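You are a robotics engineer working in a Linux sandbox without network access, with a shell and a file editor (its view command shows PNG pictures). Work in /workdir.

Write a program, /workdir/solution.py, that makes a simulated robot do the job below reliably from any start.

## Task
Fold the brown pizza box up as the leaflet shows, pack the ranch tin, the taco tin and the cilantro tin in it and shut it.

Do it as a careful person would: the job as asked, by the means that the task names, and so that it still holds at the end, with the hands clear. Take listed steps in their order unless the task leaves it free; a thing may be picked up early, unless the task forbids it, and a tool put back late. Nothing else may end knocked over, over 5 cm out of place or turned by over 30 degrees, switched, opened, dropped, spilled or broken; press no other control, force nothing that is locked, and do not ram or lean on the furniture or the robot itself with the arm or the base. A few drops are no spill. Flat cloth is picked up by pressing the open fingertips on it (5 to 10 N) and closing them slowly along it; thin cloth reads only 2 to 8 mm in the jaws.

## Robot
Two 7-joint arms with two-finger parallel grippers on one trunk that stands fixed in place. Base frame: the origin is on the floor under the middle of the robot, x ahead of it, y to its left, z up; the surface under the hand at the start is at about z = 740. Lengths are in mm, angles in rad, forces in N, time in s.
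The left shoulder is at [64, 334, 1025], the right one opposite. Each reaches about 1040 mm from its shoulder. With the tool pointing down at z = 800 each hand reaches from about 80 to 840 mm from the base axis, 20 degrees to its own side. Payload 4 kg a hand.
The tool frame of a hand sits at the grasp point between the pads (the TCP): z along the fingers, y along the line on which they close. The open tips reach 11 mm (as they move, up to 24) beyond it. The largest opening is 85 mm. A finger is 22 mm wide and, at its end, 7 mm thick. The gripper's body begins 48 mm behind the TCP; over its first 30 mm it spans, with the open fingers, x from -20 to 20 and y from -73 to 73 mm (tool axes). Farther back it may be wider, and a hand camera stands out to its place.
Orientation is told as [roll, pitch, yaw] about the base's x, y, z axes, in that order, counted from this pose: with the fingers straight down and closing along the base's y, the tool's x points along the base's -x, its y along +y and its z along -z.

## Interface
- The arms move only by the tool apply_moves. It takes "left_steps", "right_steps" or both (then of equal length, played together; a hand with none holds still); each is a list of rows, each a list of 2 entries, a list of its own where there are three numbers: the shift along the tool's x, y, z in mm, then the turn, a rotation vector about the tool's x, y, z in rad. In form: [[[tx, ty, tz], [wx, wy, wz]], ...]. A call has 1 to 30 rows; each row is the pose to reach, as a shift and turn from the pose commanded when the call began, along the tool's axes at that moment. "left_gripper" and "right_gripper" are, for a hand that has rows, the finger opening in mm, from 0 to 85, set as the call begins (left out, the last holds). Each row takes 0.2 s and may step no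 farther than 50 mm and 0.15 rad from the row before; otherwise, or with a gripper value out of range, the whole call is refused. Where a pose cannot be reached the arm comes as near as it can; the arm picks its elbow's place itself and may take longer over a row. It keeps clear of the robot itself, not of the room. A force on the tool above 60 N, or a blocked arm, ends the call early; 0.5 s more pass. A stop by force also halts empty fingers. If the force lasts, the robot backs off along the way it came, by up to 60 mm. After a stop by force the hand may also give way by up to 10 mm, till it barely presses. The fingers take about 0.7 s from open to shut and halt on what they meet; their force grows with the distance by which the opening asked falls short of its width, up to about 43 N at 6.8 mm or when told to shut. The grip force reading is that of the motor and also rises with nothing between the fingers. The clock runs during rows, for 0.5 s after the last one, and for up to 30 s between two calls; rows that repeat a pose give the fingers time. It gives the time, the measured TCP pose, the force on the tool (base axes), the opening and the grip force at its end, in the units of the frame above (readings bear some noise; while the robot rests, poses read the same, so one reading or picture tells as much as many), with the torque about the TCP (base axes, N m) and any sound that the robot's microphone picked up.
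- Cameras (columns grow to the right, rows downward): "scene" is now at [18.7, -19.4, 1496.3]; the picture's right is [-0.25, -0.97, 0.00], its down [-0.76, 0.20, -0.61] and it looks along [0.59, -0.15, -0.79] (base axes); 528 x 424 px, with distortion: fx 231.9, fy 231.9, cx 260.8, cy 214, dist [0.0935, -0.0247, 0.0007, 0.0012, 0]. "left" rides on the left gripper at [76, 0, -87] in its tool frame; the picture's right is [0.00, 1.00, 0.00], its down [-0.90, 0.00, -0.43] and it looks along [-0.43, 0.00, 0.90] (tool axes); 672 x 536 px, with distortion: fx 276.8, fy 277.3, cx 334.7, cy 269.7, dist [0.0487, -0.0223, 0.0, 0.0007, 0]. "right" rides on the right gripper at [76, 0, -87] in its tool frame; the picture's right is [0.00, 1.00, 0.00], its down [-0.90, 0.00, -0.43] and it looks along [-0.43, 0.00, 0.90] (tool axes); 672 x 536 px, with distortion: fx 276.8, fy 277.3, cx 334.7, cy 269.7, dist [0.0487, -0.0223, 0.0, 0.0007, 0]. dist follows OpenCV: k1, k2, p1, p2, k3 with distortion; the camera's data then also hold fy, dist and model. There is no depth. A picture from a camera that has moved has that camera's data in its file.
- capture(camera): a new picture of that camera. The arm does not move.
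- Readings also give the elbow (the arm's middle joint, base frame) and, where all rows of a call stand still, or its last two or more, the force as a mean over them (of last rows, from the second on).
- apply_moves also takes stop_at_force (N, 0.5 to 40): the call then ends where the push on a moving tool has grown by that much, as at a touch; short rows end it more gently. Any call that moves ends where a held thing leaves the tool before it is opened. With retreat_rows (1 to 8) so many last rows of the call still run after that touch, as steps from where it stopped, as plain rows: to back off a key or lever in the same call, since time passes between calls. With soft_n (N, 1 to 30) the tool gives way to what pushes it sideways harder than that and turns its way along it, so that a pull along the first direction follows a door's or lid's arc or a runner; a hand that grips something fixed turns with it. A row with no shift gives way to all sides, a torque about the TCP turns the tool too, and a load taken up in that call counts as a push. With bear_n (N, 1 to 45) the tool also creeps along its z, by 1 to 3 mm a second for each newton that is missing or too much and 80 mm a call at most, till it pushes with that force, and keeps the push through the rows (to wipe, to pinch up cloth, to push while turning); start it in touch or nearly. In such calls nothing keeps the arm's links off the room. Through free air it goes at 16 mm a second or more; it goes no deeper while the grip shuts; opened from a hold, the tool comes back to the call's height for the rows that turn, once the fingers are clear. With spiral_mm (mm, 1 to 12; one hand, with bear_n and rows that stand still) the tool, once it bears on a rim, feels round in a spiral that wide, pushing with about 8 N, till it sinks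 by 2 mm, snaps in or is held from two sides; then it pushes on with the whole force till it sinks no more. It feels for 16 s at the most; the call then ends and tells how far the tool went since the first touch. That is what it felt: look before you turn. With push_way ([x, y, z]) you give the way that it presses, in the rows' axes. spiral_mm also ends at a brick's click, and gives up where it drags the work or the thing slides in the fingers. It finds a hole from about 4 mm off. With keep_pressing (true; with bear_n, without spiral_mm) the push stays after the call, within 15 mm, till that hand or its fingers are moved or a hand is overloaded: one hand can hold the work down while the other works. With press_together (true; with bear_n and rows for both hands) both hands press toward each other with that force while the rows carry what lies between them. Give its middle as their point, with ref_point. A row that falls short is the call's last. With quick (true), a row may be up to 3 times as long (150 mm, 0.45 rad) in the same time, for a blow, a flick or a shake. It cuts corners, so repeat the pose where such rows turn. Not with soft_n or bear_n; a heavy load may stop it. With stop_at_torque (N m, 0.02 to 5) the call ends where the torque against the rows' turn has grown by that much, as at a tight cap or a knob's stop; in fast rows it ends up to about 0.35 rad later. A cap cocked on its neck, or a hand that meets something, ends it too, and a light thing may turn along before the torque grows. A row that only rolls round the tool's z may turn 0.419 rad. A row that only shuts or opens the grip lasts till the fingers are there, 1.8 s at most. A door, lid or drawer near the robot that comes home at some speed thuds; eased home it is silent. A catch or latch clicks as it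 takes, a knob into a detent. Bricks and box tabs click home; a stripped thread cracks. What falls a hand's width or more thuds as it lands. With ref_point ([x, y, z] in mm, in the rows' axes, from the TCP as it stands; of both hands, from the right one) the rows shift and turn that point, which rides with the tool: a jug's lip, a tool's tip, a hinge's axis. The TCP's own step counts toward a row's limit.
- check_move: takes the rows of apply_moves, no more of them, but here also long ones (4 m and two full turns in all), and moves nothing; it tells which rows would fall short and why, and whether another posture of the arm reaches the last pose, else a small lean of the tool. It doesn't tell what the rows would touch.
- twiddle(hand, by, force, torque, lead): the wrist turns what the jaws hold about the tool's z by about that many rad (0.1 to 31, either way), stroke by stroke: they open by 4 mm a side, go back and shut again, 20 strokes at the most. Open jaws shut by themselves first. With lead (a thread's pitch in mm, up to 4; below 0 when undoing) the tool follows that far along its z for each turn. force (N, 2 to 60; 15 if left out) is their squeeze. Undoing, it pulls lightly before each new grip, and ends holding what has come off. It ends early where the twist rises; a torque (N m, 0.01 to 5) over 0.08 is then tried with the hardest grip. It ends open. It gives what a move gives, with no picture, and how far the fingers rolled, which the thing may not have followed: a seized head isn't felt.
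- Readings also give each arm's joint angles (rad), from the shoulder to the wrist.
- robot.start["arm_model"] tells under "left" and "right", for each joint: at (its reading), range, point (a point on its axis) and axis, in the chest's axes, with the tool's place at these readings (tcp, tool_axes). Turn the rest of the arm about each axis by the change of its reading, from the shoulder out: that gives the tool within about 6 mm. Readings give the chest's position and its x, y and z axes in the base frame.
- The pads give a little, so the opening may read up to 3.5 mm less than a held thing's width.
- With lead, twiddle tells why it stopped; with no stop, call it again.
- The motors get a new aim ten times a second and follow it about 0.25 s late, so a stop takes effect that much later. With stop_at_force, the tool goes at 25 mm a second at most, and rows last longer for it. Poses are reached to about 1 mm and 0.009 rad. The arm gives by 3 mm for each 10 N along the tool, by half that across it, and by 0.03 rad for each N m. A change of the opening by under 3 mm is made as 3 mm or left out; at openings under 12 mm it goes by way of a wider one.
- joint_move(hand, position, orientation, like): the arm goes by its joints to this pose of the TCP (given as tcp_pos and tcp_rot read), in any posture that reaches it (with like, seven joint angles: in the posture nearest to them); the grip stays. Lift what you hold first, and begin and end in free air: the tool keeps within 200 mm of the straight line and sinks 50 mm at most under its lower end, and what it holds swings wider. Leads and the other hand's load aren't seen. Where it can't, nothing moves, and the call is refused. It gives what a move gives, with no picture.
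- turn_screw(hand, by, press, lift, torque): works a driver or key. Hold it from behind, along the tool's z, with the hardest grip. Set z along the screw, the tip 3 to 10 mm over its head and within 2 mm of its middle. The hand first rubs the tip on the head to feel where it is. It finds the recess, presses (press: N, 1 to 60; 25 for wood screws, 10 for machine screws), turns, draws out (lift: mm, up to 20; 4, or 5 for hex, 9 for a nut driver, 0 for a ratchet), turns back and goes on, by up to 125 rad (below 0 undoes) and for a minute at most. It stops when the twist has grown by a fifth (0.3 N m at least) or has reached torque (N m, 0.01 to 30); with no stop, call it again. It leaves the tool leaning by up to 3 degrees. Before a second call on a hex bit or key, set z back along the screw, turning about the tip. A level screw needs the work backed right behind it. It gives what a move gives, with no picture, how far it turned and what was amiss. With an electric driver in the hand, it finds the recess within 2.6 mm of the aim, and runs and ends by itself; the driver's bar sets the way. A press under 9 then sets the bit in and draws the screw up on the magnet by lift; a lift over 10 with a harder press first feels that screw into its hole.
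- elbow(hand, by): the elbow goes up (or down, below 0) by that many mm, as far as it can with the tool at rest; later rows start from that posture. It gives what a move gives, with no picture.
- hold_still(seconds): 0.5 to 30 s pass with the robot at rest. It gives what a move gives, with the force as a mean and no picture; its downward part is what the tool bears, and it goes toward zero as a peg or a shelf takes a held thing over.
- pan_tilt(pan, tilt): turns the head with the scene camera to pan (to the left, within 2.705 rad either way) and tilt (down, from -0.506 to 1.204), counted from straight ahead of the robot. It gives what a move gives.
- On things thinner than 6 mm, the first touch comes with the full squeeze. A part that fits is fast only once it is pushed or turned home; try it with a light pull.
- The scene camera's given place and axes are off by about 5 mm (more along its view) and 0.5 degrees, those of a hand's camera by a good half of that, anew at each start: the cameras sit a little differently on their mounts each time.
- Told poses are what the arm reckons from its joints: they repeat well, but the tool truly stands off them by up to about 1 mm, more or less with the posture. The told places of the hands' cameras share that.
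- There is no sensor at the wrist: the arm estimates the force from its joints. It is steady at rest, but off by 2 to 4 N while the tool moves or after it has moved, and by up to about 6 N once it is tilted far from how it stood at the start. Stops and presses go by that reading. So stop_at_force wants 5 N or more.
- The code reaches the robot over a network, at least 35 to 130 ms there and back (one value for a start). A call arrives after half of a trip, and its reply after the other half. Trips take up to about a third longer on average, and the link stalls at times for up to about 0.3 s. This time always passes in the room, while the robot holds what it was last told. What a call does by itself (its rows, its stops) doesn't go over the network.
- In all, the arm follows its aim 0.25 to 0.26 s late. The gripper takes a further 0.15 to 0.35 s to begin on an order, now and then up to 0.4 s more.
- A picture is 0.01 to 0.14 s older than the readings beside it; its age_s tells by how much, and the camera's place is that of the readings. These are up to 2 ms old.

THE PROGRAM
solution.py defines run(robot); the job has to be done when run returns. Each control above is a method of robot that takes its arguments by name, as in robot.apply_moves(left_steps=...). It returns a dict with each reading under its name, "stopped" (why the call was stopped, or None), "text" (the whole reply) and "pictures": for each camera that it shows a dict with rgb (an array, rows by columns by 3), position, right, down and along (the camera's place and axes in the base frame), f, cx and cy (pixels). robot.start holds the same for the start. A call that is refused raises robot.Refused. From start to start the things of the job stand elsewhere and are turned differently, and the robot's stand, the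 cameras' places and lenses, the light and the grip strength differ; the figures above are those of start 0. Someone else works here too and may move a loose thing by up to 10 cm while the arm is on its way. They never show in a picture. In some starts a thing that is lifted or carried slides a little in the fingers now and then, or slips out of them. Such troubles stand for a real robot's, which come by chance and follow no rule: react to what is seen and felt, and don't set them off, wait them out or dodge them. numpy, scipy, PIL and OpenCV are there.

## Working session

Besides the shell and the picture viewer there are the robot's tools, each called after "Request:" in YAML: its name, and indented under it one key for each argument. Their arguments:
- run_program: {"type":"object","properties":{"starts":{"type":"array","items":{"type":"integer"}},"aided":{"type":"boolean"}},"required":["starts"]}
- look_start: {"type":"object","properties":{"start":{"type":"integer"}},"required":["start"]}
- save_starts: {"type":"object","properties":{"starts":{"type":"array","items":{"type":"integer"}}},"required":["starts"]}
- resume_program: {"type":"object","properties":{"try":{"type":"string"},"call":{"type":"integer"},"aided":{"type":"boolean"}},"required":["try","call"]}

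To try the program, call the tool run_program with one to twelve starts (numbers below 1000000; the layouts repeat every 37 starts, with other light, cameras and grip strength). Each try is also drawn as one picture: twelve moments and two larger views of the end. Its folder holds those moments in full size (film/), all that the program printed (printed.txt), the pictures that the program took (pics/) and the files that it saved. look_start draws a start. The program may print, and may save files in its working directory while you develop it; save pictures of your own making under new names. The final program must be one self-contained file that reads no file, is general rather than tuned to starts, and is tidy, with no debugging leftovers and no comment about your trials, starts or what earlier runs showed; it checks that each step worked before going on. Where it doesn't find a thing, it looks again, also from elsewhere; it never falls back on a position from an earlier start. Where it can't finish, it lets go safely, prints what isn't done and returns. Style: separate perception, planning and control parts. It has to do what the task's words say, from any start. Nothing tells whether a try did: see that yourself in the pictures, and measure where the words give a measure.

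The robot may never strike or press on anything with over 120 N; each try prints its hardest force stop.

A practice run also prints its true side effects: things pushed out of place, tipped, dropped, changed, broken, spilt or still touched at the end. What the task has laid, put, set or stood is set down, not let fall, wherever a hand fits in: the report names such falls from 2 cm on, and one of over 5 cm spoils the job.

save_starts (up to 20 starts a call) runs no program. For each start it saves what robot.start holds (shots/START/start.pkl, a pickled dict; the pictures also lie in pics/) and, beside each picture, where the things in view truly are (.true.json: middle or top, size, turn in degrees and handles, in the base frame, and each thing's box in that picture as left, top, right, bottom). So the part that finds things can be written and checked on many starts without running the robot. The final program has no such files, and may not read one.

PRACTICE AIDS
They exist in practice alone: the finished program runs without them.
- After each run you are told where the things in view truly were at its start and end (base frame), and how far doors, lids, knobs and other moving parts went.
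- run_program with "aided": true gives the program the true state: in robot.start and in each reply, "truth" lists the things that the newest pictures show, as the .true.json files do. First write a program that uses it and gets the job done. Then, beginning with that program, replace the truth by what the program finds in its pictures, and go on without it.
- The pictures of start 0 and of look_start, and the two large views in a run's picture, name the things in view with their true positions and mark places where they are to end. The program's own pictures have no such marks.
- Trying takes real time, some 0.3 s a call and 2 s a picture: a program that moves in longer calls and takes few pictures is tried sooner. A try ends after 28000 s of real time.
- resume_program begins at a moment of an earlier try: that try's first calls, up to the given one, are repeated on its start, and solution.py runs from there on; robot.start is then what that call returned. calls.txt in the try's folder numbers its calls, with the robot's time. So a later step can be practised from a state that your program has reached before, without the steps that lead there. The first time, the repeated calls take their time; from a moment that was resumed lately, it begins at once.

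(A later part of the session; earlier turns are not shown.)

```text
truly, at the end (base frame, mm): brown pizza box middle [495.0, -73.0, 741.0], turned -1.0 degrees; brown pizza box wall top middle [494.0, -157.0, 791.0], turned to 89.6 degrees (shut 90.0, open 0.0); brown pizza box front wall middle [494.0, -160.0, 766.0], turned to 89.4 degrees (shut 90.0, open 0.0); brown pizza box inner wall middle [494.0, -153.0, 766.0], turned to 89.5 degrees (shut 90.0, open 0.0); brown pizza box lid flap middle [494.0, -149.0, 765.0], turned to 86.1 degrees (shut 90.0, open 0.0); brown pizza box lid middle [495.0, -67.0, 788.0], turned to 93.7 degrees (shut 90.0, open 0.0); brown pizza box right lid wing middle [580.0, -70.0, 769.0], turned to 94.6 degrees (shut 90.0, open 0.0); brown pizza box left lid wing middle [410.0, -68.0, 769.0], turned to 95.6 degrees (shut 90.0, open 0.0); brown pizza box right side middle [586.0, -75.0, 766.0], turned to 91.4 degrees (shut 90.0, open 0.0); brown pizza box left side middle [404.0, -72.0, 766.0], turned to 90.4 degrees (shut 90.0, open 0.0); brown pizza box back wall middle [496.0, 14.0, 766.0], turned to 88.1 degrees (shut 90.0, open 0.0); brown pizza box left back ear middle [432.0, 8.0, 766.0], turned to 94.6 degrees (shut 90.0, open 0.0); brown pizza box right back ear middle [559.0, 6.0, 765.0], turned to 95.4 degrees (shut 90.0, open 0.0); seasoning board middle [626.0, -367.0, 744.0], turned 112.0 degrees; pizza box leaflet middle [875.0, 90.0, 873.0], turned -98.0 degrees
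truly, parts that move: brown pizza box back wall turns from 90 (shut) to 0 (open) degrees: -0 at the start, -0.2 to 90.7 on the way, 88.1 at the end; brown pizza box left side turns from 90 (shut) to 0 (open) degrees: 0 at the start, 0 to 155.9 on the way, 90.4 at the end; brown pizza box left back ear turns from 90 (shut) to 0 (open) degrees: 0 at the start, -62.8 to 172 on the way, 94.6 at the end; brown pizza box right side turns from 90 (shut) to 0 (open) degrees: 0 at the start, 0 to 158 on the way, 91.4 at the end; brown pizza box inner wall turns from 90 (shut) to 0 (open) degrees: 0 at the start, -0.9 to 109.1 on the way, 89.5 at the end; brown pizza box right back ear turns from 90 (shut) to 0 (open) degrees: 0 at the start, -68.7 to 172 on the way, 95.4 at the end; brown pizza box front wall turns from 90 (shut) to 0 (open) degrees: -0 at the start, -0 to 90.7 on the way, 89.4 at the end; brown pizza box wall top turns from 90 (shut) to 0 (open) degrees: -0 at the start, -0 to 98.3 on the way, 89.6 at the end

start 66: the program ran to its end; ended at 595 s after 305 calls; force stops 0; side effects: none; picture: runs/082_start66/film.png
truly, at the start (base frame, mm): brown pizza box middle [653.0, -34.0, 741.0], turned -8.0 degrees; ranch tin middle [540.0, -366.0, 758.0], turned -88.0 degrees; brown pizza box inside top [654.0, -33.0, 743.0], turned -8.0 degrees; taco tin middle [628.0, -339.0, 758.0], turned -81.0 degrees; cilantro tin middle [719.0, -344.0, 758.0], turned -74.0 degrees; brown pizza box left side middle [538.0, -19.0, 741.0], turned to 0.0 degrees (shut 90.0, open 0.0); brown pizza box left back ear middle [553.0, 91.0, 741.0], turned to 0.0 degrees (shut 90.0, open 0.0); brown pizza box left front ear middle [523.0, -130.0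, 741.0], turned to -0.0 degrees (shut 90.0, open 0.0); brown pizza box back wall middle [668.0, 76.0, 741.0], turned to -0.0 degrees (shut 90.0, open 0.0); brown pizza box front wall middle [638.0, -144.0, 741.0], turned to -0.0 degrees (shut 90.0, open 0.0); brown pizza box left lid wing middle [578.0, 199.0, 741.0], turned to 0.0 degrees (shut 90.0, open 0.0); brown pizza box wall top middle [635.0, -172.0, 741.0], turned to -0.0 degrees (shut 90.0, open 0.0); brown pizza box lid middle [683.0, 181.0, 741.0], turned to 0.0 degrees (shut 90.0, open 0.0); brown pizza box inner wall middle [631.0, -199.0, 741.0], turned to 0.0 degrees (shut 90.0, open 0.0); seasoning board middle [629.0, -347.0, 744.0], turned -83.0 degrees; brown pizza box right side middle [769.0, -50.0, 741.0], turned to 0.0 degrees (shut 90.0, open 0.0)
truly, at the end (base frame, mm): brown pizza box middle [492.0, -76.0, 741.0], turned 0.0 degrees; brown pizza box wall top middle [492.0, -160.0, 791.0], turned to 89.4 degrees (shut 90.0, open 0.0); brown pizza box front wall middle [492.0, -163.0, 766.0], turned to 89.4 degrees (shut 90.0, open 0.0); brown pizza box inner wall middle [492.0, -156.0, 766.0], turned to 89.8 degrees (shut 90.0, open 0.0); brown pizza box lid flap middle [492.0, -152.0, 765.0], turned to 85.9 degrees (shut 90.0, open 0.0); brown pizza box lid middle [492.0, -70.0, 788.0], turned to 93.9 degrees (shut 90.0, open 0.0); brown pizza box right lid wing middle [577.0, -73.0, 769.0], turned to 96.8 degrees (shut 90.0, open 0.0); brown pizza box left lid wing middle [407.0, -72.0, 769.0], turned to 94.9 degrees (shut 90.0, open 0.0); brown pizza box right side middle [583.0, -77.0, 766.0], turned to 91.4 degrees (shut 90.0, open 0.0); brown pizza box left side middle [401.0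, -76.0, 766.0], turned to 89.9 degrees (shut 90.0, open 0.0); brown pizza box back wall middle [493.0, 11.0, 766.0], turned to 88.1 degrees (shut 90.0, open 0.0); brown pizza box right back ear middle [556.0, 4.0, 765.0], turned to 95.9 degrees (shut 90.0, open 0.0); brown pizza box left back ear middle [428.0, 5.0, 766.0], turned to 94.5 degrees (shut 90.0, open 0.0); seasoning board middle [629.0, -347.0, 744.0], turned -83.0 degrees
truly, parts that move: brown pizza box left side turns from 90 (shut) to 0 (open) degrees: 0 at the start, 0 to 155.5 on the way, 89.9 at the end; brown pizza box left back ear turns from 90 (shut) to 0 (open) degrees: 0 at the start, -61.3 to 172 on the way, 94.5 at the end; brown pizza box left front ear turns from 90 (shut) to 0 (open) degrees: -0 at the start, -61.3 to 165.7 on the way, 89.6 at the end; brown pizza box back wall turns from 90 (shut) to 0 (open) degrees: -0 at the start, -1.9 to 90.7 on the way, 88.1 at the end; brown pizza box front wall turns from 90 (shut) to 0 (open) degrees: -0 at the start, -0 to 90.7 on the way, 89.4 at the end; brown pizza box left lid wing turns from 90 (shut) to 0 (open) degrees: 0 at the start, 0 to 163.5 on the way, 94.9 at the end; brown pizza box wall top turns from 90 (shut) to 0 (open) degrees: -0 at the start, -0 to 97.3 on the way, 89.4 at the end; brown pizza box lid turns from 90 (shut) to 0 (open) degrees: 0 at the start, -1.5 to 93.9 on the way, 93.9 at the end

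start 68: the program ran to its end; ended at 594 s after 308 calls; force stops 0; side effects: tin cilantro was dropped, not set down; cilantro tin was let fall 6 cm into its place; picture: runs/082_start68/film.png
truly, at the start (base frame, mm): brown pizza box middle [510.0, 8.0, 741.0], turned 2.0 degrees; ranch tin middle [725.0, -355.0, 758.0], turned 77.0 degrees; brown pizza box inside top [509.0, 10.0, 743.0], turned 2.0 degrees; taco tin middle [634.0, -359.0, 758.0], turned 84.0 degrees; cilantro tin middle [547.0, -331.0, 758.0], turned 91.0 degrees; seasoning board middle [635.0, -351.0, 744.0], turned 82.0 degrees; brown pizza box back wall middle [506.0, 119.0, 741.0], turned to -0.0 degrees (shut 90.0, open 0.0); brown pizza box left side middle [393.0, 4.0, 741.0], turned to 0.0 degrees (shut 90.0, open 0.0); brown pizza box left back ear middle [390.0, 114.0, 741.0], turned to 0.0 degrees (shut 90.0, open 0.0); brown pizza box lid middle [502.0, 225.0, 741.0], turned to 0.0 degrees (shut 90.0, open 0.0); brown pizza box front wall middle [513.0, -103.0, 741.0], turned to -0.0 degrees (shut 90.0, open 0.0); brown pizza box left lid wing middle [396.0, 225.0, 741.0], turned to 0.0 degrees (shut 90.0, open 0.0); brown pizza box right side middle [626.0, 12.0, 741.0], turned to 0.0 degrees (shut 90.0, open 0.0); brown pizza box right back ear middle [621.0, 123.0, 741.0], turned to 0.0 degrees (shut 90.0, open 0.0); brown pizza box left front ear middle [398.0, -109.0, 741.0], turned to -0.0 degrees (shut 90.0, open 0.0); brown pizza box wall top middle [514.0, -131.0, 741.0], turned to -0.0 degrees (shut 90.0, open 0.0)
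truly, at the end (base frame, mm): brown pizza box middle [501.0, -77.0, 741.0], turned -1.0 degrees; brown pizza box wall top middle [500.0, -160.0, 791.0], turned to 89.3 degrees (shut 90.0, open 0.0); brown pizza box front wall middle [500.0, -164.0, 766.0], turned to 89.4 degrees (shut 90.0, open 0.0); brown pizza box inner wall middle [500.0, -156.0, 766.0], turned to 89.8 degrees (shut 90.0, open 0.0); brown pizza box lid flap middle [500.0, -152.0, 764.0], turned to 85.8 degrees (shut 90.0, open 0.0); brown pizza box lid middle [501.0, -70.0, 787.0], turned to 94.1 degrees (shut 90.0, open 0.0); brown pizza box left lid wing middle [417.0, -71.0, 768.0], turned to 96.8 degrees (shut 90.0, open 0.0); brown pizza box right lid wing middle [586.0, -74.0, 768.0], turned to 95.7 degrees (shut 90.0, open 0.0); brown pizza box back wall middle [502.0, 11.0, 766.0], turned to 88.2 degrees (shut 90.0, open 0.0); brown pizza box left side middle [410.0, -75.0, 766.0], turned to 90.1 degrees (shut 90.0, open 0.0); brown pizza box right side middle [592.0, -78.0, 766.0], turned to 91.3 degrees (shut 90.0, open 0.0); brown pizza box left back ear middle [438.0, 5.0, 766.0], turned to 95.1 degrees (shut 90.0, open 0.0); brown pizza box right back ear middle [566.0, 3.0, 765.0], turned to 96.1 degrees (shut 90.0, open 0.0); seasoning board middle [635.0, -351.0, 744.0], turned 82.0 degrees; pizza box leaflet middle [838.0, 40.0, 873.0], turned -103.0 degrees
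truly, parts that move: brown pizza box back wall turns from 90 (shut) to 0 (open) degrees: -0 at the start, -0.1 to 90.7 on the way, 88.2 at the end; brown pizza box left side turns from 90 (shut) to 0 (open) degrees: 0 at the start, 0 to 155.4 on the way, 90.1 at the end; brown pizza box left back ear turns from 90 (shut) to 0 (open) degrees: 0 at the start, -60.5 to 172 on the way, 95.1 at the end; brown pizza box lid turns from 90 (shut) to 0 (open) degrees: 0 at the start, -1.3 to 94.1 on the way, 94.1 at the end; brown pizza box front wall turns from 90 (shut) to 0 (open) degrees: -0 at the start, -0 to 90.7 on the way, 89.4 at the end; brown pizza box left lid wing turns from 90 (shut) to 0 (open) degrees: 0 at the start, 0 to 166.7 on the way, 96.8 at the end; brown pizza box right side turns from 90 (shut) to 0 (open) degrees: 0 at the start, 0 to 158.1 on the way, 91.3 at the end; brown pizza box right back ear turns from 90 (shut) to 0 (open) degrees: 0 at the start, -69.1 to 172 on the way, 96.1 at the end

start 71: the program ran to its end; ended at 603 s after 322 calls; force stops 0; side effects: none; picture: runs/082_start71/film.png
truly, at the start (base frame, mm): brown pizza box middle [618.0, 6.0, 741.0], turned 9.0 degrees; ranch tin middle [583.0, -331.0, 758.0], turned -80.0 degrees; brown pizza box inside top [618.0, 8.0, 743.0], turned 9.0 degrees; taco tin middle [666.0, -293.0, 758.0], turned -73.0 degrees; cilantro tin middle [757.0, -286.0, 758.0], turned -66.0 degrees; brown pizza box left back ear middle [486.0, 97.0, 741.0], turned to 0.0 degrees (shut 90.0, open 0.0); brown pizza box back wall middle [601.0, 116.0, 741.0], turned to -0.0 degrees (shut 90.0, open 0.0); brown pizza box left side middle [504.0, -12.0, 741.0], turned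 to 0.0 degrees (shut 90.0, open 0.0); brown pizza box left lid wing middle [478.0, 207.0, 741.0], turned to 0.0 degrees (shut 90.0, open 0.0); brown pizza box lid middle [584.0, 221.0, 741.0], turned to 0.0 degrees (shut 90.0, open 0.0); brown pizza box right back ear middle [715.0, 134.0, 741.0], turned to 0.0 degrees (shut 90.0, open 0.0); brown pizza box right side middle [733.0, 25.0, 741.0], turned to 0.0 degrees (shut 90.0, open 0.0); brown pizza box right lid wing middle [688.0, 241.0, 741.0], turned to 0.0 degrees (shut 90.0, open 0.0); brown pizza box left front ear middle [522.0, -123.0, 741.0], turned to -0.0 degrees (shut 90.0, open 0.0); brown pizza box front wall middle [636.0, -104.0, 741.0], turned to -0.0 degrees (shut 90.0, open 0.0); brown pizza box lid flap middle [567.0, 321.0, 741.0], turned to 0.0 degrees (shut 90.0, open 0.0)
truly, at the end (base frame, mm): brown pizza box middle [493.0, -70.0, 741.0], turned 0.0 degrees; brown pizza box wall top middle [492.0, -153.0, 791.0], turned to 88.8 degrees (shut 90.0, open 0.0); brown pizza box front wall middle [492.0, -157.0, 766.0], turned to 89.4 degrees (shut 90.0, open 0.0); brown pizza box inner wall middle [492.0, -150.0, 767.0], turned to 90.4 degrees (shut 90.0, open 0.0); brown pizza box lid flap middle [492.0, -145.0, 766.0], turned to 86.5 degrees (shut 90.0, open 0.0); brown pizza box lid middle [493.0, -63.0, 789.0], turned to 93.3 degrees (shut 90.0, open 0.0); brown pizza box left lid wing middle [408.0, -65.0, 770.0], turned to 95.6 degrees (shut 90.0, open 0.0); brown pizza box right lid wing middle [578.0, -67.0, 770.0], turned to 96.9 degrees (shut 90.0, open 0.0); brown pizza box left side middle [402.0, -69.0, 766.0], turned to 90.5 degrees (shut 90.0, open 0.0); brown pizza box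 right side middle [584.0, -70.0, 766.0], turned to 91.3 degrees (shut 90.0, open 0.0); brown pizza box back wall middle [493.0, 18.0, 766.0], turned to 88.0 degrees (shut 90.0, open 0.0); brown pizza box right back ear middle [557.0, 10.0, 765.0], turned to 95.4 degrees (shut 90.0, open 0.0); brown pizza box left back ear middle [430.0, 12.0, 766.0], turned to 94.7 degrees (shut 90.0, open 0.0); seasoning board middle [667.0, -301.0, 744.0], turned -76.0 degrees
truly, parts that move: brown pizza box left back ear turns from 90 (shut) to 0 (open) degrees: 0 at the start, -60.6 to 171.7 on the way, 94.7 at the end; brown pizza box back wall turns from 90 (shut) to 0 (open) degrees: -0 at the start, -0.3 to 90.7 on the way, 88 at the end; brown pizza box left side turns from 90 (shut) to 0 (open) degrees: 0 at the start, -0.3 to 155.2 on the way, 90.5 at the end; brown pizza box left lid wing turns from 90 (shut) to 0 (open) degrees: 0 at the start, -0.1 to 164.6 on the way, 95.6 at the end; brown pizza box lid turns from 90 (shut) to 0 (open) degrees: 0 at the start, -1.1 to 93.3 on the way, 93.3 at the end; brown pizza box right back ear turns from 90 (shut) to 0 (open) degrees: 0 at the start, -66.4 to 172 on the way, 95.4 at the end; brown pizza box right side turns from 90 (shut) to 0 (open) degrees: 0 at the start, 0 to 157 on the way, 91.3 at the end; brown pizza box right lid wing turns from 90 (shut) to 0 (open) degrees: 0 at the start, 0 to 166.9 on the way, 96.9 at the end

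start 72: the program ran to its end; ended at 606 s after 322 calls; force stops 0; side effects: none; picture: runs/082_start72/film.png
truly, at the start (base frame, mm): brown pizza box middle [564.0, -59.0, 741.0], turned -20.0 degrees; ranch tin middle [699.0, -379.0, 758.0], turned 78.0 degrees; brown pizza box inside top [565.0, -58.0, 743.0], turned -20.0 degrees; taco tin middle [608.0, -384.0, 758.0], turned 85.0 degrees; cilantro tin middle [521.0, -358.0, 758.0], turned 92.0 degrees; seasoning board middle [609.0, -376.0, 744.0], turned 83.0 degrees; brown pizza box back wall middle [603.0, 45.0, 741.0], turned to -0.0 degrees (shut 90.0, open 0.0); brown pizza box left side middle [455.0, -19.0, 741.0], turned to 0.0 degrees (shut 90.0, open 0.0); brown pizza box left back ear middle [494.0, 85.0, 741.0], turned to 0.0 degrees (shut 90.0, open 0.0); brown pizza box inner wall middle [506.0, -215.0, 741.0], turned to -0.0 degrees (shut 90.0, open 0.0); brown pizza box right side middle [673.0, -100.0, 741.0], turned to 0.0 degrees (shut 90.0, open 0.0); brown pizza box front wall middle [526.0, -163.0, 741.0], turned to -0.0 degrees (shut 90.0, open 0.0); brown pizza box wall top middle [516.0, -190.0, 741.0], turned to -0.0 degrees (shut 90.0, open 0.0); brown pizza box right back ear middle [712.0, 4.0, 741.0], turned to 0.0 degrees (shut 90.0, open 0.0); brown pizza box lid middle [640.0, 145.0, 741.0], turned to 0.0 degrees (shut 90.0, open 0.0); brown pizza box left front ear middle [416.0, -124.0, 741.0], turned to -0.0 degrees (shut 90.0, open 0.0)
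truly, at the end (base frame, mm): brown pizza box middle [493.0, -79.0, 741.0], turned -1.0 degrees; brown pizza box wall top middle [492.0, -163.0, 791.0], turned to 89.4 degrees (shut 90.0, open 0.0); brown pizza box front wall middle [492.0, -166.0, 766.0], turned to 89.4 degrees (shut 90.0, open 0.0); brown pizza box inner wall middle [492.0, -159.0, 766.0], turned to 89.8 degrees (shut 90.0, open 0.0); brown pizza box lid flap middle [492.0, -155.0, 764.0], turned to 85.7 degrees (shut 90.0, open 0.0); brown pizza box lid middle [493.0, -73.0, 787.0], turned to 94.1 degrees (shut 90.0, open 0.0); brown pizza box left lid wing middle [408.0, -75.0, 769.0], turned to 96.7 degrees (shut 90.0, open 0.0); brown pizza box right lid wing middle [578.0, -76.0, 768.0], turned to 95.6 degrees (shut 90.0, open 0.0); brown pizza box back wall middle [493.0, 8.0, 766.0], turned to 88.0 degrees (shut 90.0, open 0.0); brown pizza box right side middle [584.0, -80.0, 766.0], turned to 91.3 degrees (shut 90.0, open 0.0); brown pizza box left side middle [401.0, -79.0, 766.0], turned to 89.9 degrees (shut 90.0, open 0.0); brown pizza box left back ear middle [429.0, 3.0, 766.0], turned to 93.8 degrees (shut 90.0, open 0.0); brown pizza box right back ear middle [557.0, 1.0, 765.0], turned to 94.8 degrees (shut 90.0, open 0.0); seasoning board middle [609.0, -376.0, 744.0], turned 83.0 degrees
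truly, parts that move: brown pizza box back wall turns from 90 (shut) to 0 (open) degrees: -0 at the start, -0.2 to 90.7 on the way, 88 at the end; brown pizza box left side turns from 90 (shut) to 0 (open) degrees: 0 at the start, 0 to 154.7 on the way, 89.9 at the end; brown pizza box left back ear turns from 90 (shut) to 0 (open) degrees: 0 at the start, -58.8 to 171.3 on the way, 93.8 at the end; brown pizza box inner wall turns from 90 (shut) to 0 (open) degrees: -0 at the start, -0.9 to 108.2 on the way, 89.8 at the end; brown pizza box right side turns from 90 (shut) to 0 (open) degrees: 0 at the start, 0 to 158 on the way, 91.3 at the end; brown pizza box front wall turns from 90 (shut) to 0 (open) degrees: -0 at the start, -0 to 90.7 on the way, 89.4 at the end; brown pizza box wall top turns from 90 (shut) to 0 (open) degrees: -0 at the start, -0 to 98.5 on the way, 89.4 at the end; brown pizza box right back ear turns from 90 (shut) to 0 (open) degrees: 0 at the start, -68.7 to 172 on the way, 94.8 at the end

start 39: the program ran to its end; ended at 598 s after 310 calls; force stops 0; side effects: tin taco was dropped, not set down; taco tin was let fall 6 cm into its place; picture: runs/082_start39/film.png
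truly, at the start (base frame, mm): brown pizza box middle [632.0, 14.0, 741.0], turned 2.0 degrees; ranch tin middle [707.0, -299.0, 758.0], turned 78.0 degrees; brown pizza box inside top [632.0, 16.0, 743.0], turned 2.0 degrees; taco tin middle [616.0, -304.0, 758.0], turned 85.0 degrees; cilantro tin middle [528.0, -278.0, 758.0], turned 92.0 degrees; brown pizza box left back ear middle [511.0, 120.0, 741.0], turned to 0.0 degrees (shut 90.0, open 0.0); brown pizza box back wall middle [627.0, 125.0, 741.0], turned to -0.0 degrees (shut 90.0, open 0.0); brown pizza box left side middle [516.0, 9.0, 741.0], turned to 0.0 degrees (shut 90.0, open 0.0); brown pizza box left lid wing middle [517.0, 230.0, 741.0], turned to 0.0 degrees (shut 90.0, open 0.0); brown pizza box lid middle [623.0, 231.0, 741.0], turned to 0.0 degrees (shut 90.0, open 0.0); seasoning board middle [617.0, -296.0, 744.0], turned 83.0 degrees; brown pizza box right back ear middle [743.0, 130.0, 741.0], turned to 0.0 degrees (shut 90.0, open 0.0); brown pizza box left front ear middle [521.0, -103.0, 741.0], turned to -0.0 degrees (shut 90.0, open 0.0); brown pizza box right lid wing middle [728.0, 239.0, 741.0], turned to 0.0 degrees (shut 90.0, open 0.0); brown pizza box lid flap middle [618.0, 332.0, 741.0], turned to 0.0 degrees (shut 90.0, open 0.0); brown pizza box front wall middle [637.0, -97.0, 741.0], turned to -0.0 degrees (shut 90.0, open 0.0)
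truly, at the end (base frame, mm): brown pizza box middle [494.0, -69.0, 741.0], turned 0.0 degrees; ranch tin middle [536.0, -87.0, 753.0], turned 108.0 degrees; brown pizza box wall top middle [493.0, -152.0, 791.0], turned to 89.0 degrees (shut 90.0, open 0.0); brown pizza box front wall middle [493.0, -156.0, 766.0], turned to 89.4 degrees (shut 90.0, open 0.0); brown pizza box inner wall middle [494.0, -148.0, 767.0], turned to 90.2 degrees (shut 90.0, open 0.0); brown pizza box lid flap middle [494.0, -144.0, 764.0], turned to 85.6 degrees (shut 90.0, open 0.0); brown pizza box lid middle [494.0, -62.0, 787.0], turned to 94.2 degrees (shut 90.0, open 0.0); brown pizza box left lid wing middle [409.0, -64.0, 768.0], turned to 96.5 degrees (shut 90.0, open 0.0); brown pizza box right lid wing middle [579.0, -65.0, 768.0], turned to 96.3 degrees (shut 90.0, open 0.0); brown pizza box left side middle [403.0, -68.0, 766.0], turned to 90.2 degrees (shut 90.0, open 0.0); brown pizza box back wall middle [495.0, 19.0, 766.0], turned to 88.1 degrees (shut 90.0, open 0.0); brown pizza box right side middle [585.0, -69.0, 766.0], turned to 91.3 degrees (shut 90.0, open 0.0); brown pizza box left back ear middle [431.0, 13.0, 766.0], turned to 94.4 degrees (shut 90.0, open 0.0); brown pizza box right back ear middle [558.0, 12.0, 765.0], turned to 95.4 degrees (shut 90.0, open 0.0); seasoning board middle [617.0, -296.0, 744.0], turned 83.0 degrees
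truly, parts that move: brown pizza box left back ear turns from 90 (shut) to 0 (open) degrees: 0 at the start, -61.7 to 171.4 on the way, 94.4 at the end; brown pizza box back wall turns from 90 (shut) to 0 (open) degrees: -0 at the start, -0.2 to 90.7 on the way, 88.1 at the end; brown pizza box left side turns from 90 (shut) to 0 (open) degrees: 0 at the start, -1 to 155.5 on the way, 90.2 at the end; brown pizza box left lid wing turns from 90 (shut) to 0 (open) degrees: 0 at the start, 0 to 166.2 on the way, 96.5 at the end; brown pizza box lid turns from 90 (shut) to 0 (open) degrees: 0 at the start, -1 to 94.2 on the way, 94.2 at the end; brown pizza box right back ear turns from 90 (shut) to 0 (open) degrees: 0 at the start, -68.1 to 172 on the way, 95.4 at the end; brown pizza box left front ear turns from 90 (shut) to 0 (open) degrees: -0 at the start, -61.7 to 170.5 on the way, 89.6 at the end; brown pizza box right lid wing turns from 90 (shut) to 0 (open) degrees: 0 at the start, 0 to 165.9 on the way, 96.3 at the end

start 50: the program ran to its end; ended at 525 s after 272 calls; force stops 0; side effects: tin taco was dropped, not set down; taco tin was let fall 5 cm into its place; picture: runs/082_start50/film.png
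truly, at the start (base frame, mm): brown pizza box middle [583.0, -158.0, 741.0], turned 23.0 degrees; ranch tin middle [431.0, -509.0, 758.0], turned -82.0 degrees; brown pizza box inside top [582.0, -156.0, 743.0], turned 23.0 degrees; taco tin middle [516.0, -474.0, 758.0], turned -75.0 degrees; cilantro tin middle [607.0, -470.0, 758.0], turned -68.0 degrees; brown pizza box left lid wing middle [400.0, 5.0, 741.0], turned to 0.0 degrees (shut 90.0, open 0.0); brown pizza box left back ear middle [433.0, -100.0, 741.0], turned to 0.0 degrees (shut 90.0, open 0.0); brown pizza box lid middle [499.0, 43.0, 741.0], turned to 0.0 degrees (shut 90.0, open 0.0); brown pizza box back wall middle [540.0, -55.0, 741.0], turned to -0.0 degrees (shut 90.0, open 0.0); brown pizza box left side middle [475.0, -203.0, 741.0], turned to 0.0 degrees (shut 90.0, open 0.0); brown pizza box lid flap middle [459.0, 136.0, 741.0], turned to 0.0 degrees (shut 90.0, open 0.0); brown pizza box left front ear middle [519.0, -306.0, 741.0], turned to -0.0 degrees (shut 90.0, open 0.0); brown pizza box right lid wing middle [595.0, 87.0, 741.0], turned to 0.0 degrees (shut 90.0, open 0.0); seasoning board middle [518.0, -482.0, 744.0], turned -77.0 degrees; brown pizza box right back ear middle [647.0, -11.0, 741.0], turned to 0.0 degrees (shut 90.0, open 0.0)
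truly, at the end (base frame, mm): brown pizza box middle [497.0, -80.0, 741.0], turned 0.0 degrees; ranch tin middle [450.0, -96.0, 753.0], turned -23.0 degrees; brown pizza box inside top [497.0, -78.0, 743.0], turned 0.0 degrees; taco tin middle [482.0, -142.0, 769.0], turned -2.0 degrees; cilantro tin middle [607.0, -470.0, 758.0], turned -68.0 degrees; brown pizza box wall top middle [496.0, -164.0, 790.0], turned to 93.9 degrees (shut 90.0, open 0.0); brown pizza box inner wall middle [496.0, -160.0, 766.0], turned to 85.2 degrees (shut 90.0, open 0.0); brown pizza box front wall middle [496.0, -167.0, 766.0], turned to 89.4 degrees (shut 90.0, open 0.0); brown pizza box lid flap middle [498.0, 181.0, 879.0], turned to 62.3 degrees (shut 90.0, open 0.0); brown pizza box left side middle [405.0, -80.0, 766.0], turned to 89.9 degrees (shut 90.0, open 0.0); brown pizza box right side middle [588.0, -81.0, 766.0], turned to 91.4 degrees (shut 90.0, open 0.0); brown pizza box left back ear middle [433.0, 1.0, 766.0], turned to 96.0 degrees (shut 90.0, open 0.0); brown pizza box right back ear middle [561.0, 0.0, 765.0], turned to 96.2 degrees (shut 90.0, open 0.0); brown pizza box back wall middle [497.0, 27.0, 755.0], turned to 31.9 degrees (shut 90.0, open 0.0); brown pizza box lid middle [498.0, 116.0, 813.0], turned to 2.2 degrees (shut 90.0, open 0.0); brown pizza box right lid wing middle [583.0, 107.0, 831.0], turned to 96.5 degrees (shut 90.0, open 0.0)
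truly, parts that move: brown pizza box left lid wing turns from 90 (shut) to 0 (open) degrees: 0 at the start, 0 to 164.8 on the way, 95.7 at the end; brown pizza box left back ear turns from 90 (shut) to 0 (open) degrees: 0 at the start, -56.2 to 172 on the way, 96 at the end; brown pizza box lid turns from 90 (shut) to 0 (open) degrees: 0 at the start, -1.6 to 16.2 on the way, 2.2 at the end; brown pizza box back wall turns from 90 (shut) to 0 (open) degrees: -0 at the start, -0.4 to 34.8 on the way, 31.9 at the end; brown pizza box left side turns from 90 (shut) to 0 (open) degrees: 0 at the start, 0 to 154.1 on the way, 89.9 at the end; brown pizza box lid flap turns from 90 (shut) to 0 (open) degrees: 0 at the start, 0 to 111.6 on the way, 62.3 at the end; brown pizza box left front ear turns from 90 (shut) to 0 (open) degrees: -0 at the start, -56.3 to 171.8 on the way, 89.6 at the end; brown pizza box right lid wing turns from 90 (shut) to 0 (open) degrees: 0 at the start, 0 to 166.5 on the way, 96.5 at the end
```

```bash
cd /workdir; for d in runs/082_start*; do echo "## ${d##*/}"; grep -h "INJECT\|Trouble\|Not done\|Error\|MISMEAS\|The box\|not clear" $d/log.txt | grep -v "back wall=3.*MISM" | cut -c1-150; done
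```

```text
## 082_start39
INJECT taco (8, 0.5) [-7.8 25.7 71.6]
Trouble with packing the taco tin: the taco tin is not safe in the fingers.
The box is folded, packed and shut.
## 082_start50
INJECT taco (7, 0.45) [-15.3 -77.2  71. ]
Trouble with packing the taco tin: the taco tin is not safe in the fingers.
Trouble with packing the taco tin: the right arm fell short of its pose.
Trouble with packing the taco tin: the fingers did not get down beside the taco tin.
Not done: packing the taco tin, packing the cilantro tin, checking the tins, shutting the lid.
## 082_start57
INJECT ranch (4, 1.0) [-44.8 -17.3  34.6]
Trouble with packing the ranch tin: the ranch tin is not safe in the fingers.
The box is folded, packed and shut.
## 082_start59
    near front ear=85 true 93.2 MISMEASURED
INJECT taco (7, 0.8) [-20.2 -38.7  73.5]
Trouble with packing the taco tin: the taco tin is not safe in the fingers.
The box is folded, packed and shut.
## 082_start60
INJECT ranch (2, 0.7) [  27.8 -174.7   46.2]
Trouble with packing the ranch tin: the ranch tin is not safe in the fingers.
The box is folded, packed and shut.
## 082_start62
INJECT taco (7, 0.45) [-16.  -77.1  71.4]
Trouble with packing the taco tin: the taco tin is not safe in the fingers.
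Trouble with packing the taco tin: the right arm fell short of its pose.
Trouble with packing the taco tin: the arm was stopped (stopped in row 1 (right hand): the force on the tool passed its limit at 61 N (the readings ar
Not done: packing the taco tin, packing the cilantro tin, checking the tins, shutting the lid.
## 082_start64
INJECT taco (5, 1.0) [ 206.7 -263.2   44.5]
Trouble with packing the taco tin: the taco tin is not safe in the fingers.
The box is folded, packed and shut.
## 082_start65
INJECT cilantro (10, 0.5) [  17.9 -219.9   46. ]
Trouble with packing the cilantro tin: the cilantro tin is not safe in the fingers.
The box is folded, packed and shut.
## 082_start66
INJECT taco (8, 1.0) [ 0.3 37.6 34.2]
Trouble with packing the taco tin: the taco tin is not safe in the fingers.
The box is folded, packed and shut.
## 082_start68
INJECT cilantro (11, 0.8) [-20.3 -39.1  70.9]
Trouble with packing the cilantro tin: the cilantro tin is not safe in the fingers.
The box is folded, packed and shut.
## 082_start71
    near front ear=85 true 93.9 MISMEASURED
INJECT taco (7, 0.3) [-13.7 -96.7  70.9]
Trouble with packing the taco tin: the taco tin is not safe in the fingers.
The box is folded, packed and shut.
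## 082_start72
INJECT ranch (1, 1.0) [ 207.7 -300.1   44.6]
Trouble with packing the ranch tin: the ranch tin is not safe in the fingers.
The box is folded, packed and shut.
```

```bash
cd /workdir && sed -n '/INJECT/,$p' runs/082_start62/log.txt | cut -c1-170 | head -70
```

```text
INJECT taco (7, 0.45) [-16.  -77.1  71.4]
245 473.8 carry<place_tin R[-16.5 -76.7 73.4] F[2 -2 -1] g60/0N ta[-17 -66 29]tilt90
246 475.6 carry<place_tin R[-16. -76.7 70.4] F[2 -2 -1] g44/0N
Trouble with packing the taco tin: the taco tin is not safe in the fingers.
247 476.7 rise<let_go R[-14.8 -78.4 129.4] F[1 -1 -2] g44/0N
248 477.7 rise<let_go R[-15.3 -79.3 129.6] F[1 -1 -1] g44/0N
== 12 packing the taco tin call 248
249 478.6 rise<seek_tin R[-15.2 -79.3 129.6] F[1 0 -1] g44/0N
250 480.6 grip<seek_tin R[-15.7 -79.4 134.8] F[1 -1 -1] g68
251 485.1 swing<seek_tin joint_move R[-16.4 -15. 167.4] F[1 -1 0] g68 q[0.8 0.6 0.2 1.5 0. 1.2 1.1]
252 0.0 look<seek_tin capture
    tin taco h8.0 [ 480.6 -140.3  748. ] like 0.84 ([481.0, -132.0, 769.0], 90)
    tin taco h1.5 [ 481.  -144.5  741.5] like 0.84 ([481.0, -132.0, 769.0], 90)
    grip (-90, 10) crowding 5.7
253 486.4 travel<approach_tin R[-17. -79.4 69.7] F[1 0 0] g68 eo41
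254 0.0 look<approach_tin capture
    tin cilantro h8.0 [ 546.3 -313.7  748. ] like 0.91 ([548.0, -313.0, 758.0], 0)
    tin taco h8.0 [ 479.5 -142.1  748. ] like 0.85 ([481.0, -132.0, 769.0], 90)
    tin taco h1.5 [ 479.4 -146.1  741.5] like 0.84 ([481.0, -132.0, 769.0], 90)
255 487.4 travel<approach_tin R[-15.5 -76.9 50.4] F[-3 -2 31] g73 eo39 top=95 in=86
256 488.2 travel<approach_tin R[-15.8 -77. 49.9] F[-7 -2 56] g76 eo38
Trouble with packing the taco tin: the right arm fell short of its pose.
257 489.2 rise<let_go R[-10. -77.8 95.4] F[2 0 -1] g67 eo41 STOP stopped in row 3 (right hand): the held thing left the tool; the commanded pose is now the measured one
258 490.9 rise<let_go L[-1.1 361.8 200.4] F[0 0 0] g0 R[-15. -78.6 126.3] F[2 -1 -1] g67 eo37
259 491.8 rise<let_go R[-14. -79.6 130.7] F[1 -1 -2] g67 eo38
== 12 packing the taco tin call 259
260 493.2 grip<seek_tin R[-14.2 -79.6 130.5] F[1 -1 -2] g67 eo38
261 494.2 swing<seek_tin joint_move R[-19.5 -19.4 166.9] F[0 -1 0] g67 q[0.8 0.6 0.2 1.5 0. 1.2 1.1]
262 0.0 look<seek_tin capture
    tin taco h8.0 [ 481.1 -139.6  748. ] like 0.85 ([481.0, -132.0, 769.0], 90)
    tin taco h1.5 [ 481.5 -143.5  741.5] like 0.84 ([481.0, -132.0, 769.0], 90)
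    grip (-90, 10) crowding 5.5
263 495.7 travel<approach_tin R[-16.4 -79.2 69.4] F[0 1 0] g67 eo41
264 0.0 look<approach_tin capture
    tin cilantro h8.0 [ 546.5 -312.7  748. ] like 0.90 ([548.0, -313.0, 758.0], 0)
    tin taco h8.0 [ 480.1 -141.6  748. ] like 0.85 ([481.0, -132.0, 769.0], 90)
    tin taco h1.5 [ 479.9 -145.8  741.5] like 0.84 ([481.0, -132.0, 769.0], 90)
265 496.6 travel<approach_tin R[-15.3 -77.8 50.6] F[-2 -4 33] g72 eo40
266 497.6 travel<approach_tin R[-14.2 -78. 51.1] F[-2 -1 10] g69 eo37 top=93 STOP stopped in row 1 (right hand): the force on the tool passed its limit at 61 N (the readi
Trouble with packing the taco tin: the arm was stopped (stopped in row 1 (right hand): the force on the tool passed its limit at 61 N (the readings are from after the sto
267 498.7 rise<let_go R[-13.8 -78.8 113.5] F[1 0 -1] g67 STOP stopped in row 3 (right hand): the held thing left the tool; the commanded pose is now the measured one
268 499.6 rise<let_go L[-1.2 362.1 200.3] F[-1 1 0] g0 R[-14. -78.5 129. ] F[1 0 -2] g67
269 500.5 rise<let_go R[-13.9 -78.2 129.3] F[1 0 -2] g67
Not done: packing the taco tin, packing the cilantro tin, checking the tins, shutting the lid.
END Ns=90 Fs=91 Nfe=90 Ffe=90 Nbe=96 Fbe=96 fw=89 top=93 in=86 bw=32 lid=2 Nw=96 Fw=96 flap=63
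```

```bash
cd /workdir && for s in 59 71; do sed -n '/INJECT/,/== 13/p' runs/082_start$s/log.txt | grep -v "capture\|  fit\|tin .* like" | cut -c1-130 | head -24; done; cat runs/07[69]_start*/log.txt runs/08[12]_start*/log.txt | grep -o "crowding [0-9.]*" | sort | uniq -c
```

```text
INJECT taco (7, 0.8) [-20.2 -38.7  73.5]
237 490.8 carry<place_tin R[-20.8 -39.6 75.1] F[1 -1 -1] g60/0N ta[-22 -41 13]
238 492.7 carry<place_tin R[-20.3 -39.6 72. ] F[1 -1 -1] g44/0N
Trouble with packing the taco tin: the taco tin is not safe in the fingers.
239 494.6 rise<let_go R[-19.9 -39.4 129.3] F[1 -3 0] g44/0N
240 495.6 rise<let_go R[-19.5 -42.2 129.1] F[1 -2 -1] g44/0N
== 12 packing the taco tin call 240
241 496.6 rise<seek_tin R[-19.4 -41.9 130.2] F[1 -2 -1] g44/0N
242 498.4 grip<seek_tin R[-20.3 -41.9 135.3] F[1 -2 -1] g68
243 503.0 swing<seek_tin joint_move R[-20.3 22.1 167.4] F[0 -2 0] g68 q[0.8 0.7 0.2 1.3 0. 1.2 1.1]
    grip (-120, 14) crowding 3.6
245 505.4 travel<approach_tin R[-22.3 -41.8 70.4] F[0 -1 1] g68 eo55
247 506.4 travel<approach_tin R[-22.2 -41.9 34.5] F[-1 -1 0] g68 eo59
248 507.6 travel<approach_tin elbow R[-22.2 -42.2 34. ] F[-1 0 -1] g68 eo30 q[0.6 0.9 0.2 1.4 -0. 1.1 0.6]
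    tin cilantro h8.0 None ([684.0, -303.0, 758.0], 0)
250 508.6 pick_tin<pack R[-23.3 -42.1 31.8] F[-1 -1 0] g68
251 510.5 touch_down<pick_tin R[-23.8 -42.2 9.9] F[-1 -1 2] g68
252 512.7 grip<pick_tin R[-24.2 -43. 6.3] F[-1 -1 2] g52/35N
253 514.0 carry<carry R[-24. -43.2 72.1] F[0 0 -1] g52/35N ta[-21 -41 79]
254 518.8 carry<carry R[-23.4 -9.6 72.4] F[2 -3 -3] g52/35N eo-53 ta[-27 -10 79]
    tin ranch h3.0 None ([563.0, -99.0, 753.0], 0)
256 520.5 carry<carry R[-7.1 37.8 35. ] F[0 -1 0] g52/35N eo-52 ta[-11 37 42]
257 523.2 touch_down<place_tin R[-7. 37.9 6.2] F[1 -1 0] g52/35N eo-48 ta[-10 37 13] STOP stopped in row 9 (right hand): the force
258 524.8 grip<place_tin R[-7.5 37.9 8.4] F[1 -1 0] g62 eo-48
INJECT taco (7, 0.3) [-13.7 -96.7  70.9]
249 484.7 carry<place_tin R[-14.1 -96.5 72.9] F[0 -1 0] g61/0N ta[-15 -158 10]tilt180
250 486.5 carry<place_tin R[-13.5 -96.4 69.7] F[0 -1 0] g44/0N
Trouble with packing the taco tin: the taco tin is not safe in the fingers.
251 487.8 rise<let_go R[-12.7 -97.4 131. ] F[0 -1 0] g44/0N
== 12 packing the taco tin call 251
252 489.6 grip<seek_tin R[-13.5 -97.1 135.7] F[0 -2 1] g68
253 494.2 swing<seek_tin joint_move R[-13.8 -35.3 166.7] F[1 -2 0] g68 q[0.7 0.6 0.2 1.5 0.1 1.1 1.2]
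    grip (-60, 10) crowding 0.0
255 495.8 travel<approach_tin R[-16.5 -154.8 69.9] F[0 -2 1] g68
    tin cilantro h8.0 None ([757.0, -286.0, 758.0], 0)
257 496.8 travel<approach_tin R[-16.1 -155.8 33.5] F[0 -1 0] g68
    tin cilantro h8.0 None ([757.0, -286.0, 758.0], 0)
259 497.8 pick_tin<pack R[-16.1 -156.5 31.1] F[0 -2 0] g68
260 499.6 touch_down<pick_tin R[-16.1 -156.4 9.9] F[-1 -1 1] g68
261 501.6 grip<pick_tin R[-15.9 -157. 6.5] F[-1 -1 1] g52/19N
262 502.6 carry<carry R[-15.8 -157.2 37.6] F[0 -1 0] g52/19N ta[-15 -159 41]tilt180
263 505.8 carry<carry R[-8.7 -135. 71.6] F[1 -1 0] g52/19N eo-43 ta[-8 -136 75]tilt180
264 507.4 carry<carry R[-23.9 -9.4 71.1] F[0 -2 0] g52/19N eo-38 ta[-23 -10 75]tilt180
266 509.9 carry<carry R[-0.4 37.5 33.9] F[0 -1 0] g52/19N ta[0 37 37]tilt180
267 512.2 touch_down<place_tin R[-0.2 36.9 9.4] F[-1 -1 1] g52/20N ta[1 36 13]tilt180 STOP stopped in row 8 (right hand): the forc
268 514.0 grip<place_tin R[-0.5 37. 11.2] F[0 -1 0] g61
269 515.4 rise<place_tin R[-0.2 37.7 120.7] F[-1 -2 0] g61 eo-43
270 522.0 travel<view_tray R[0.2 -1.8 126.9] F[0 -2 0] g0 eo66
    114 crowding 0.0
      1 crowding 3.4
      1 crowding 3.6
      2 crowding 5.2
      1 crowding 5.5
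      1 crowding 5.7
```

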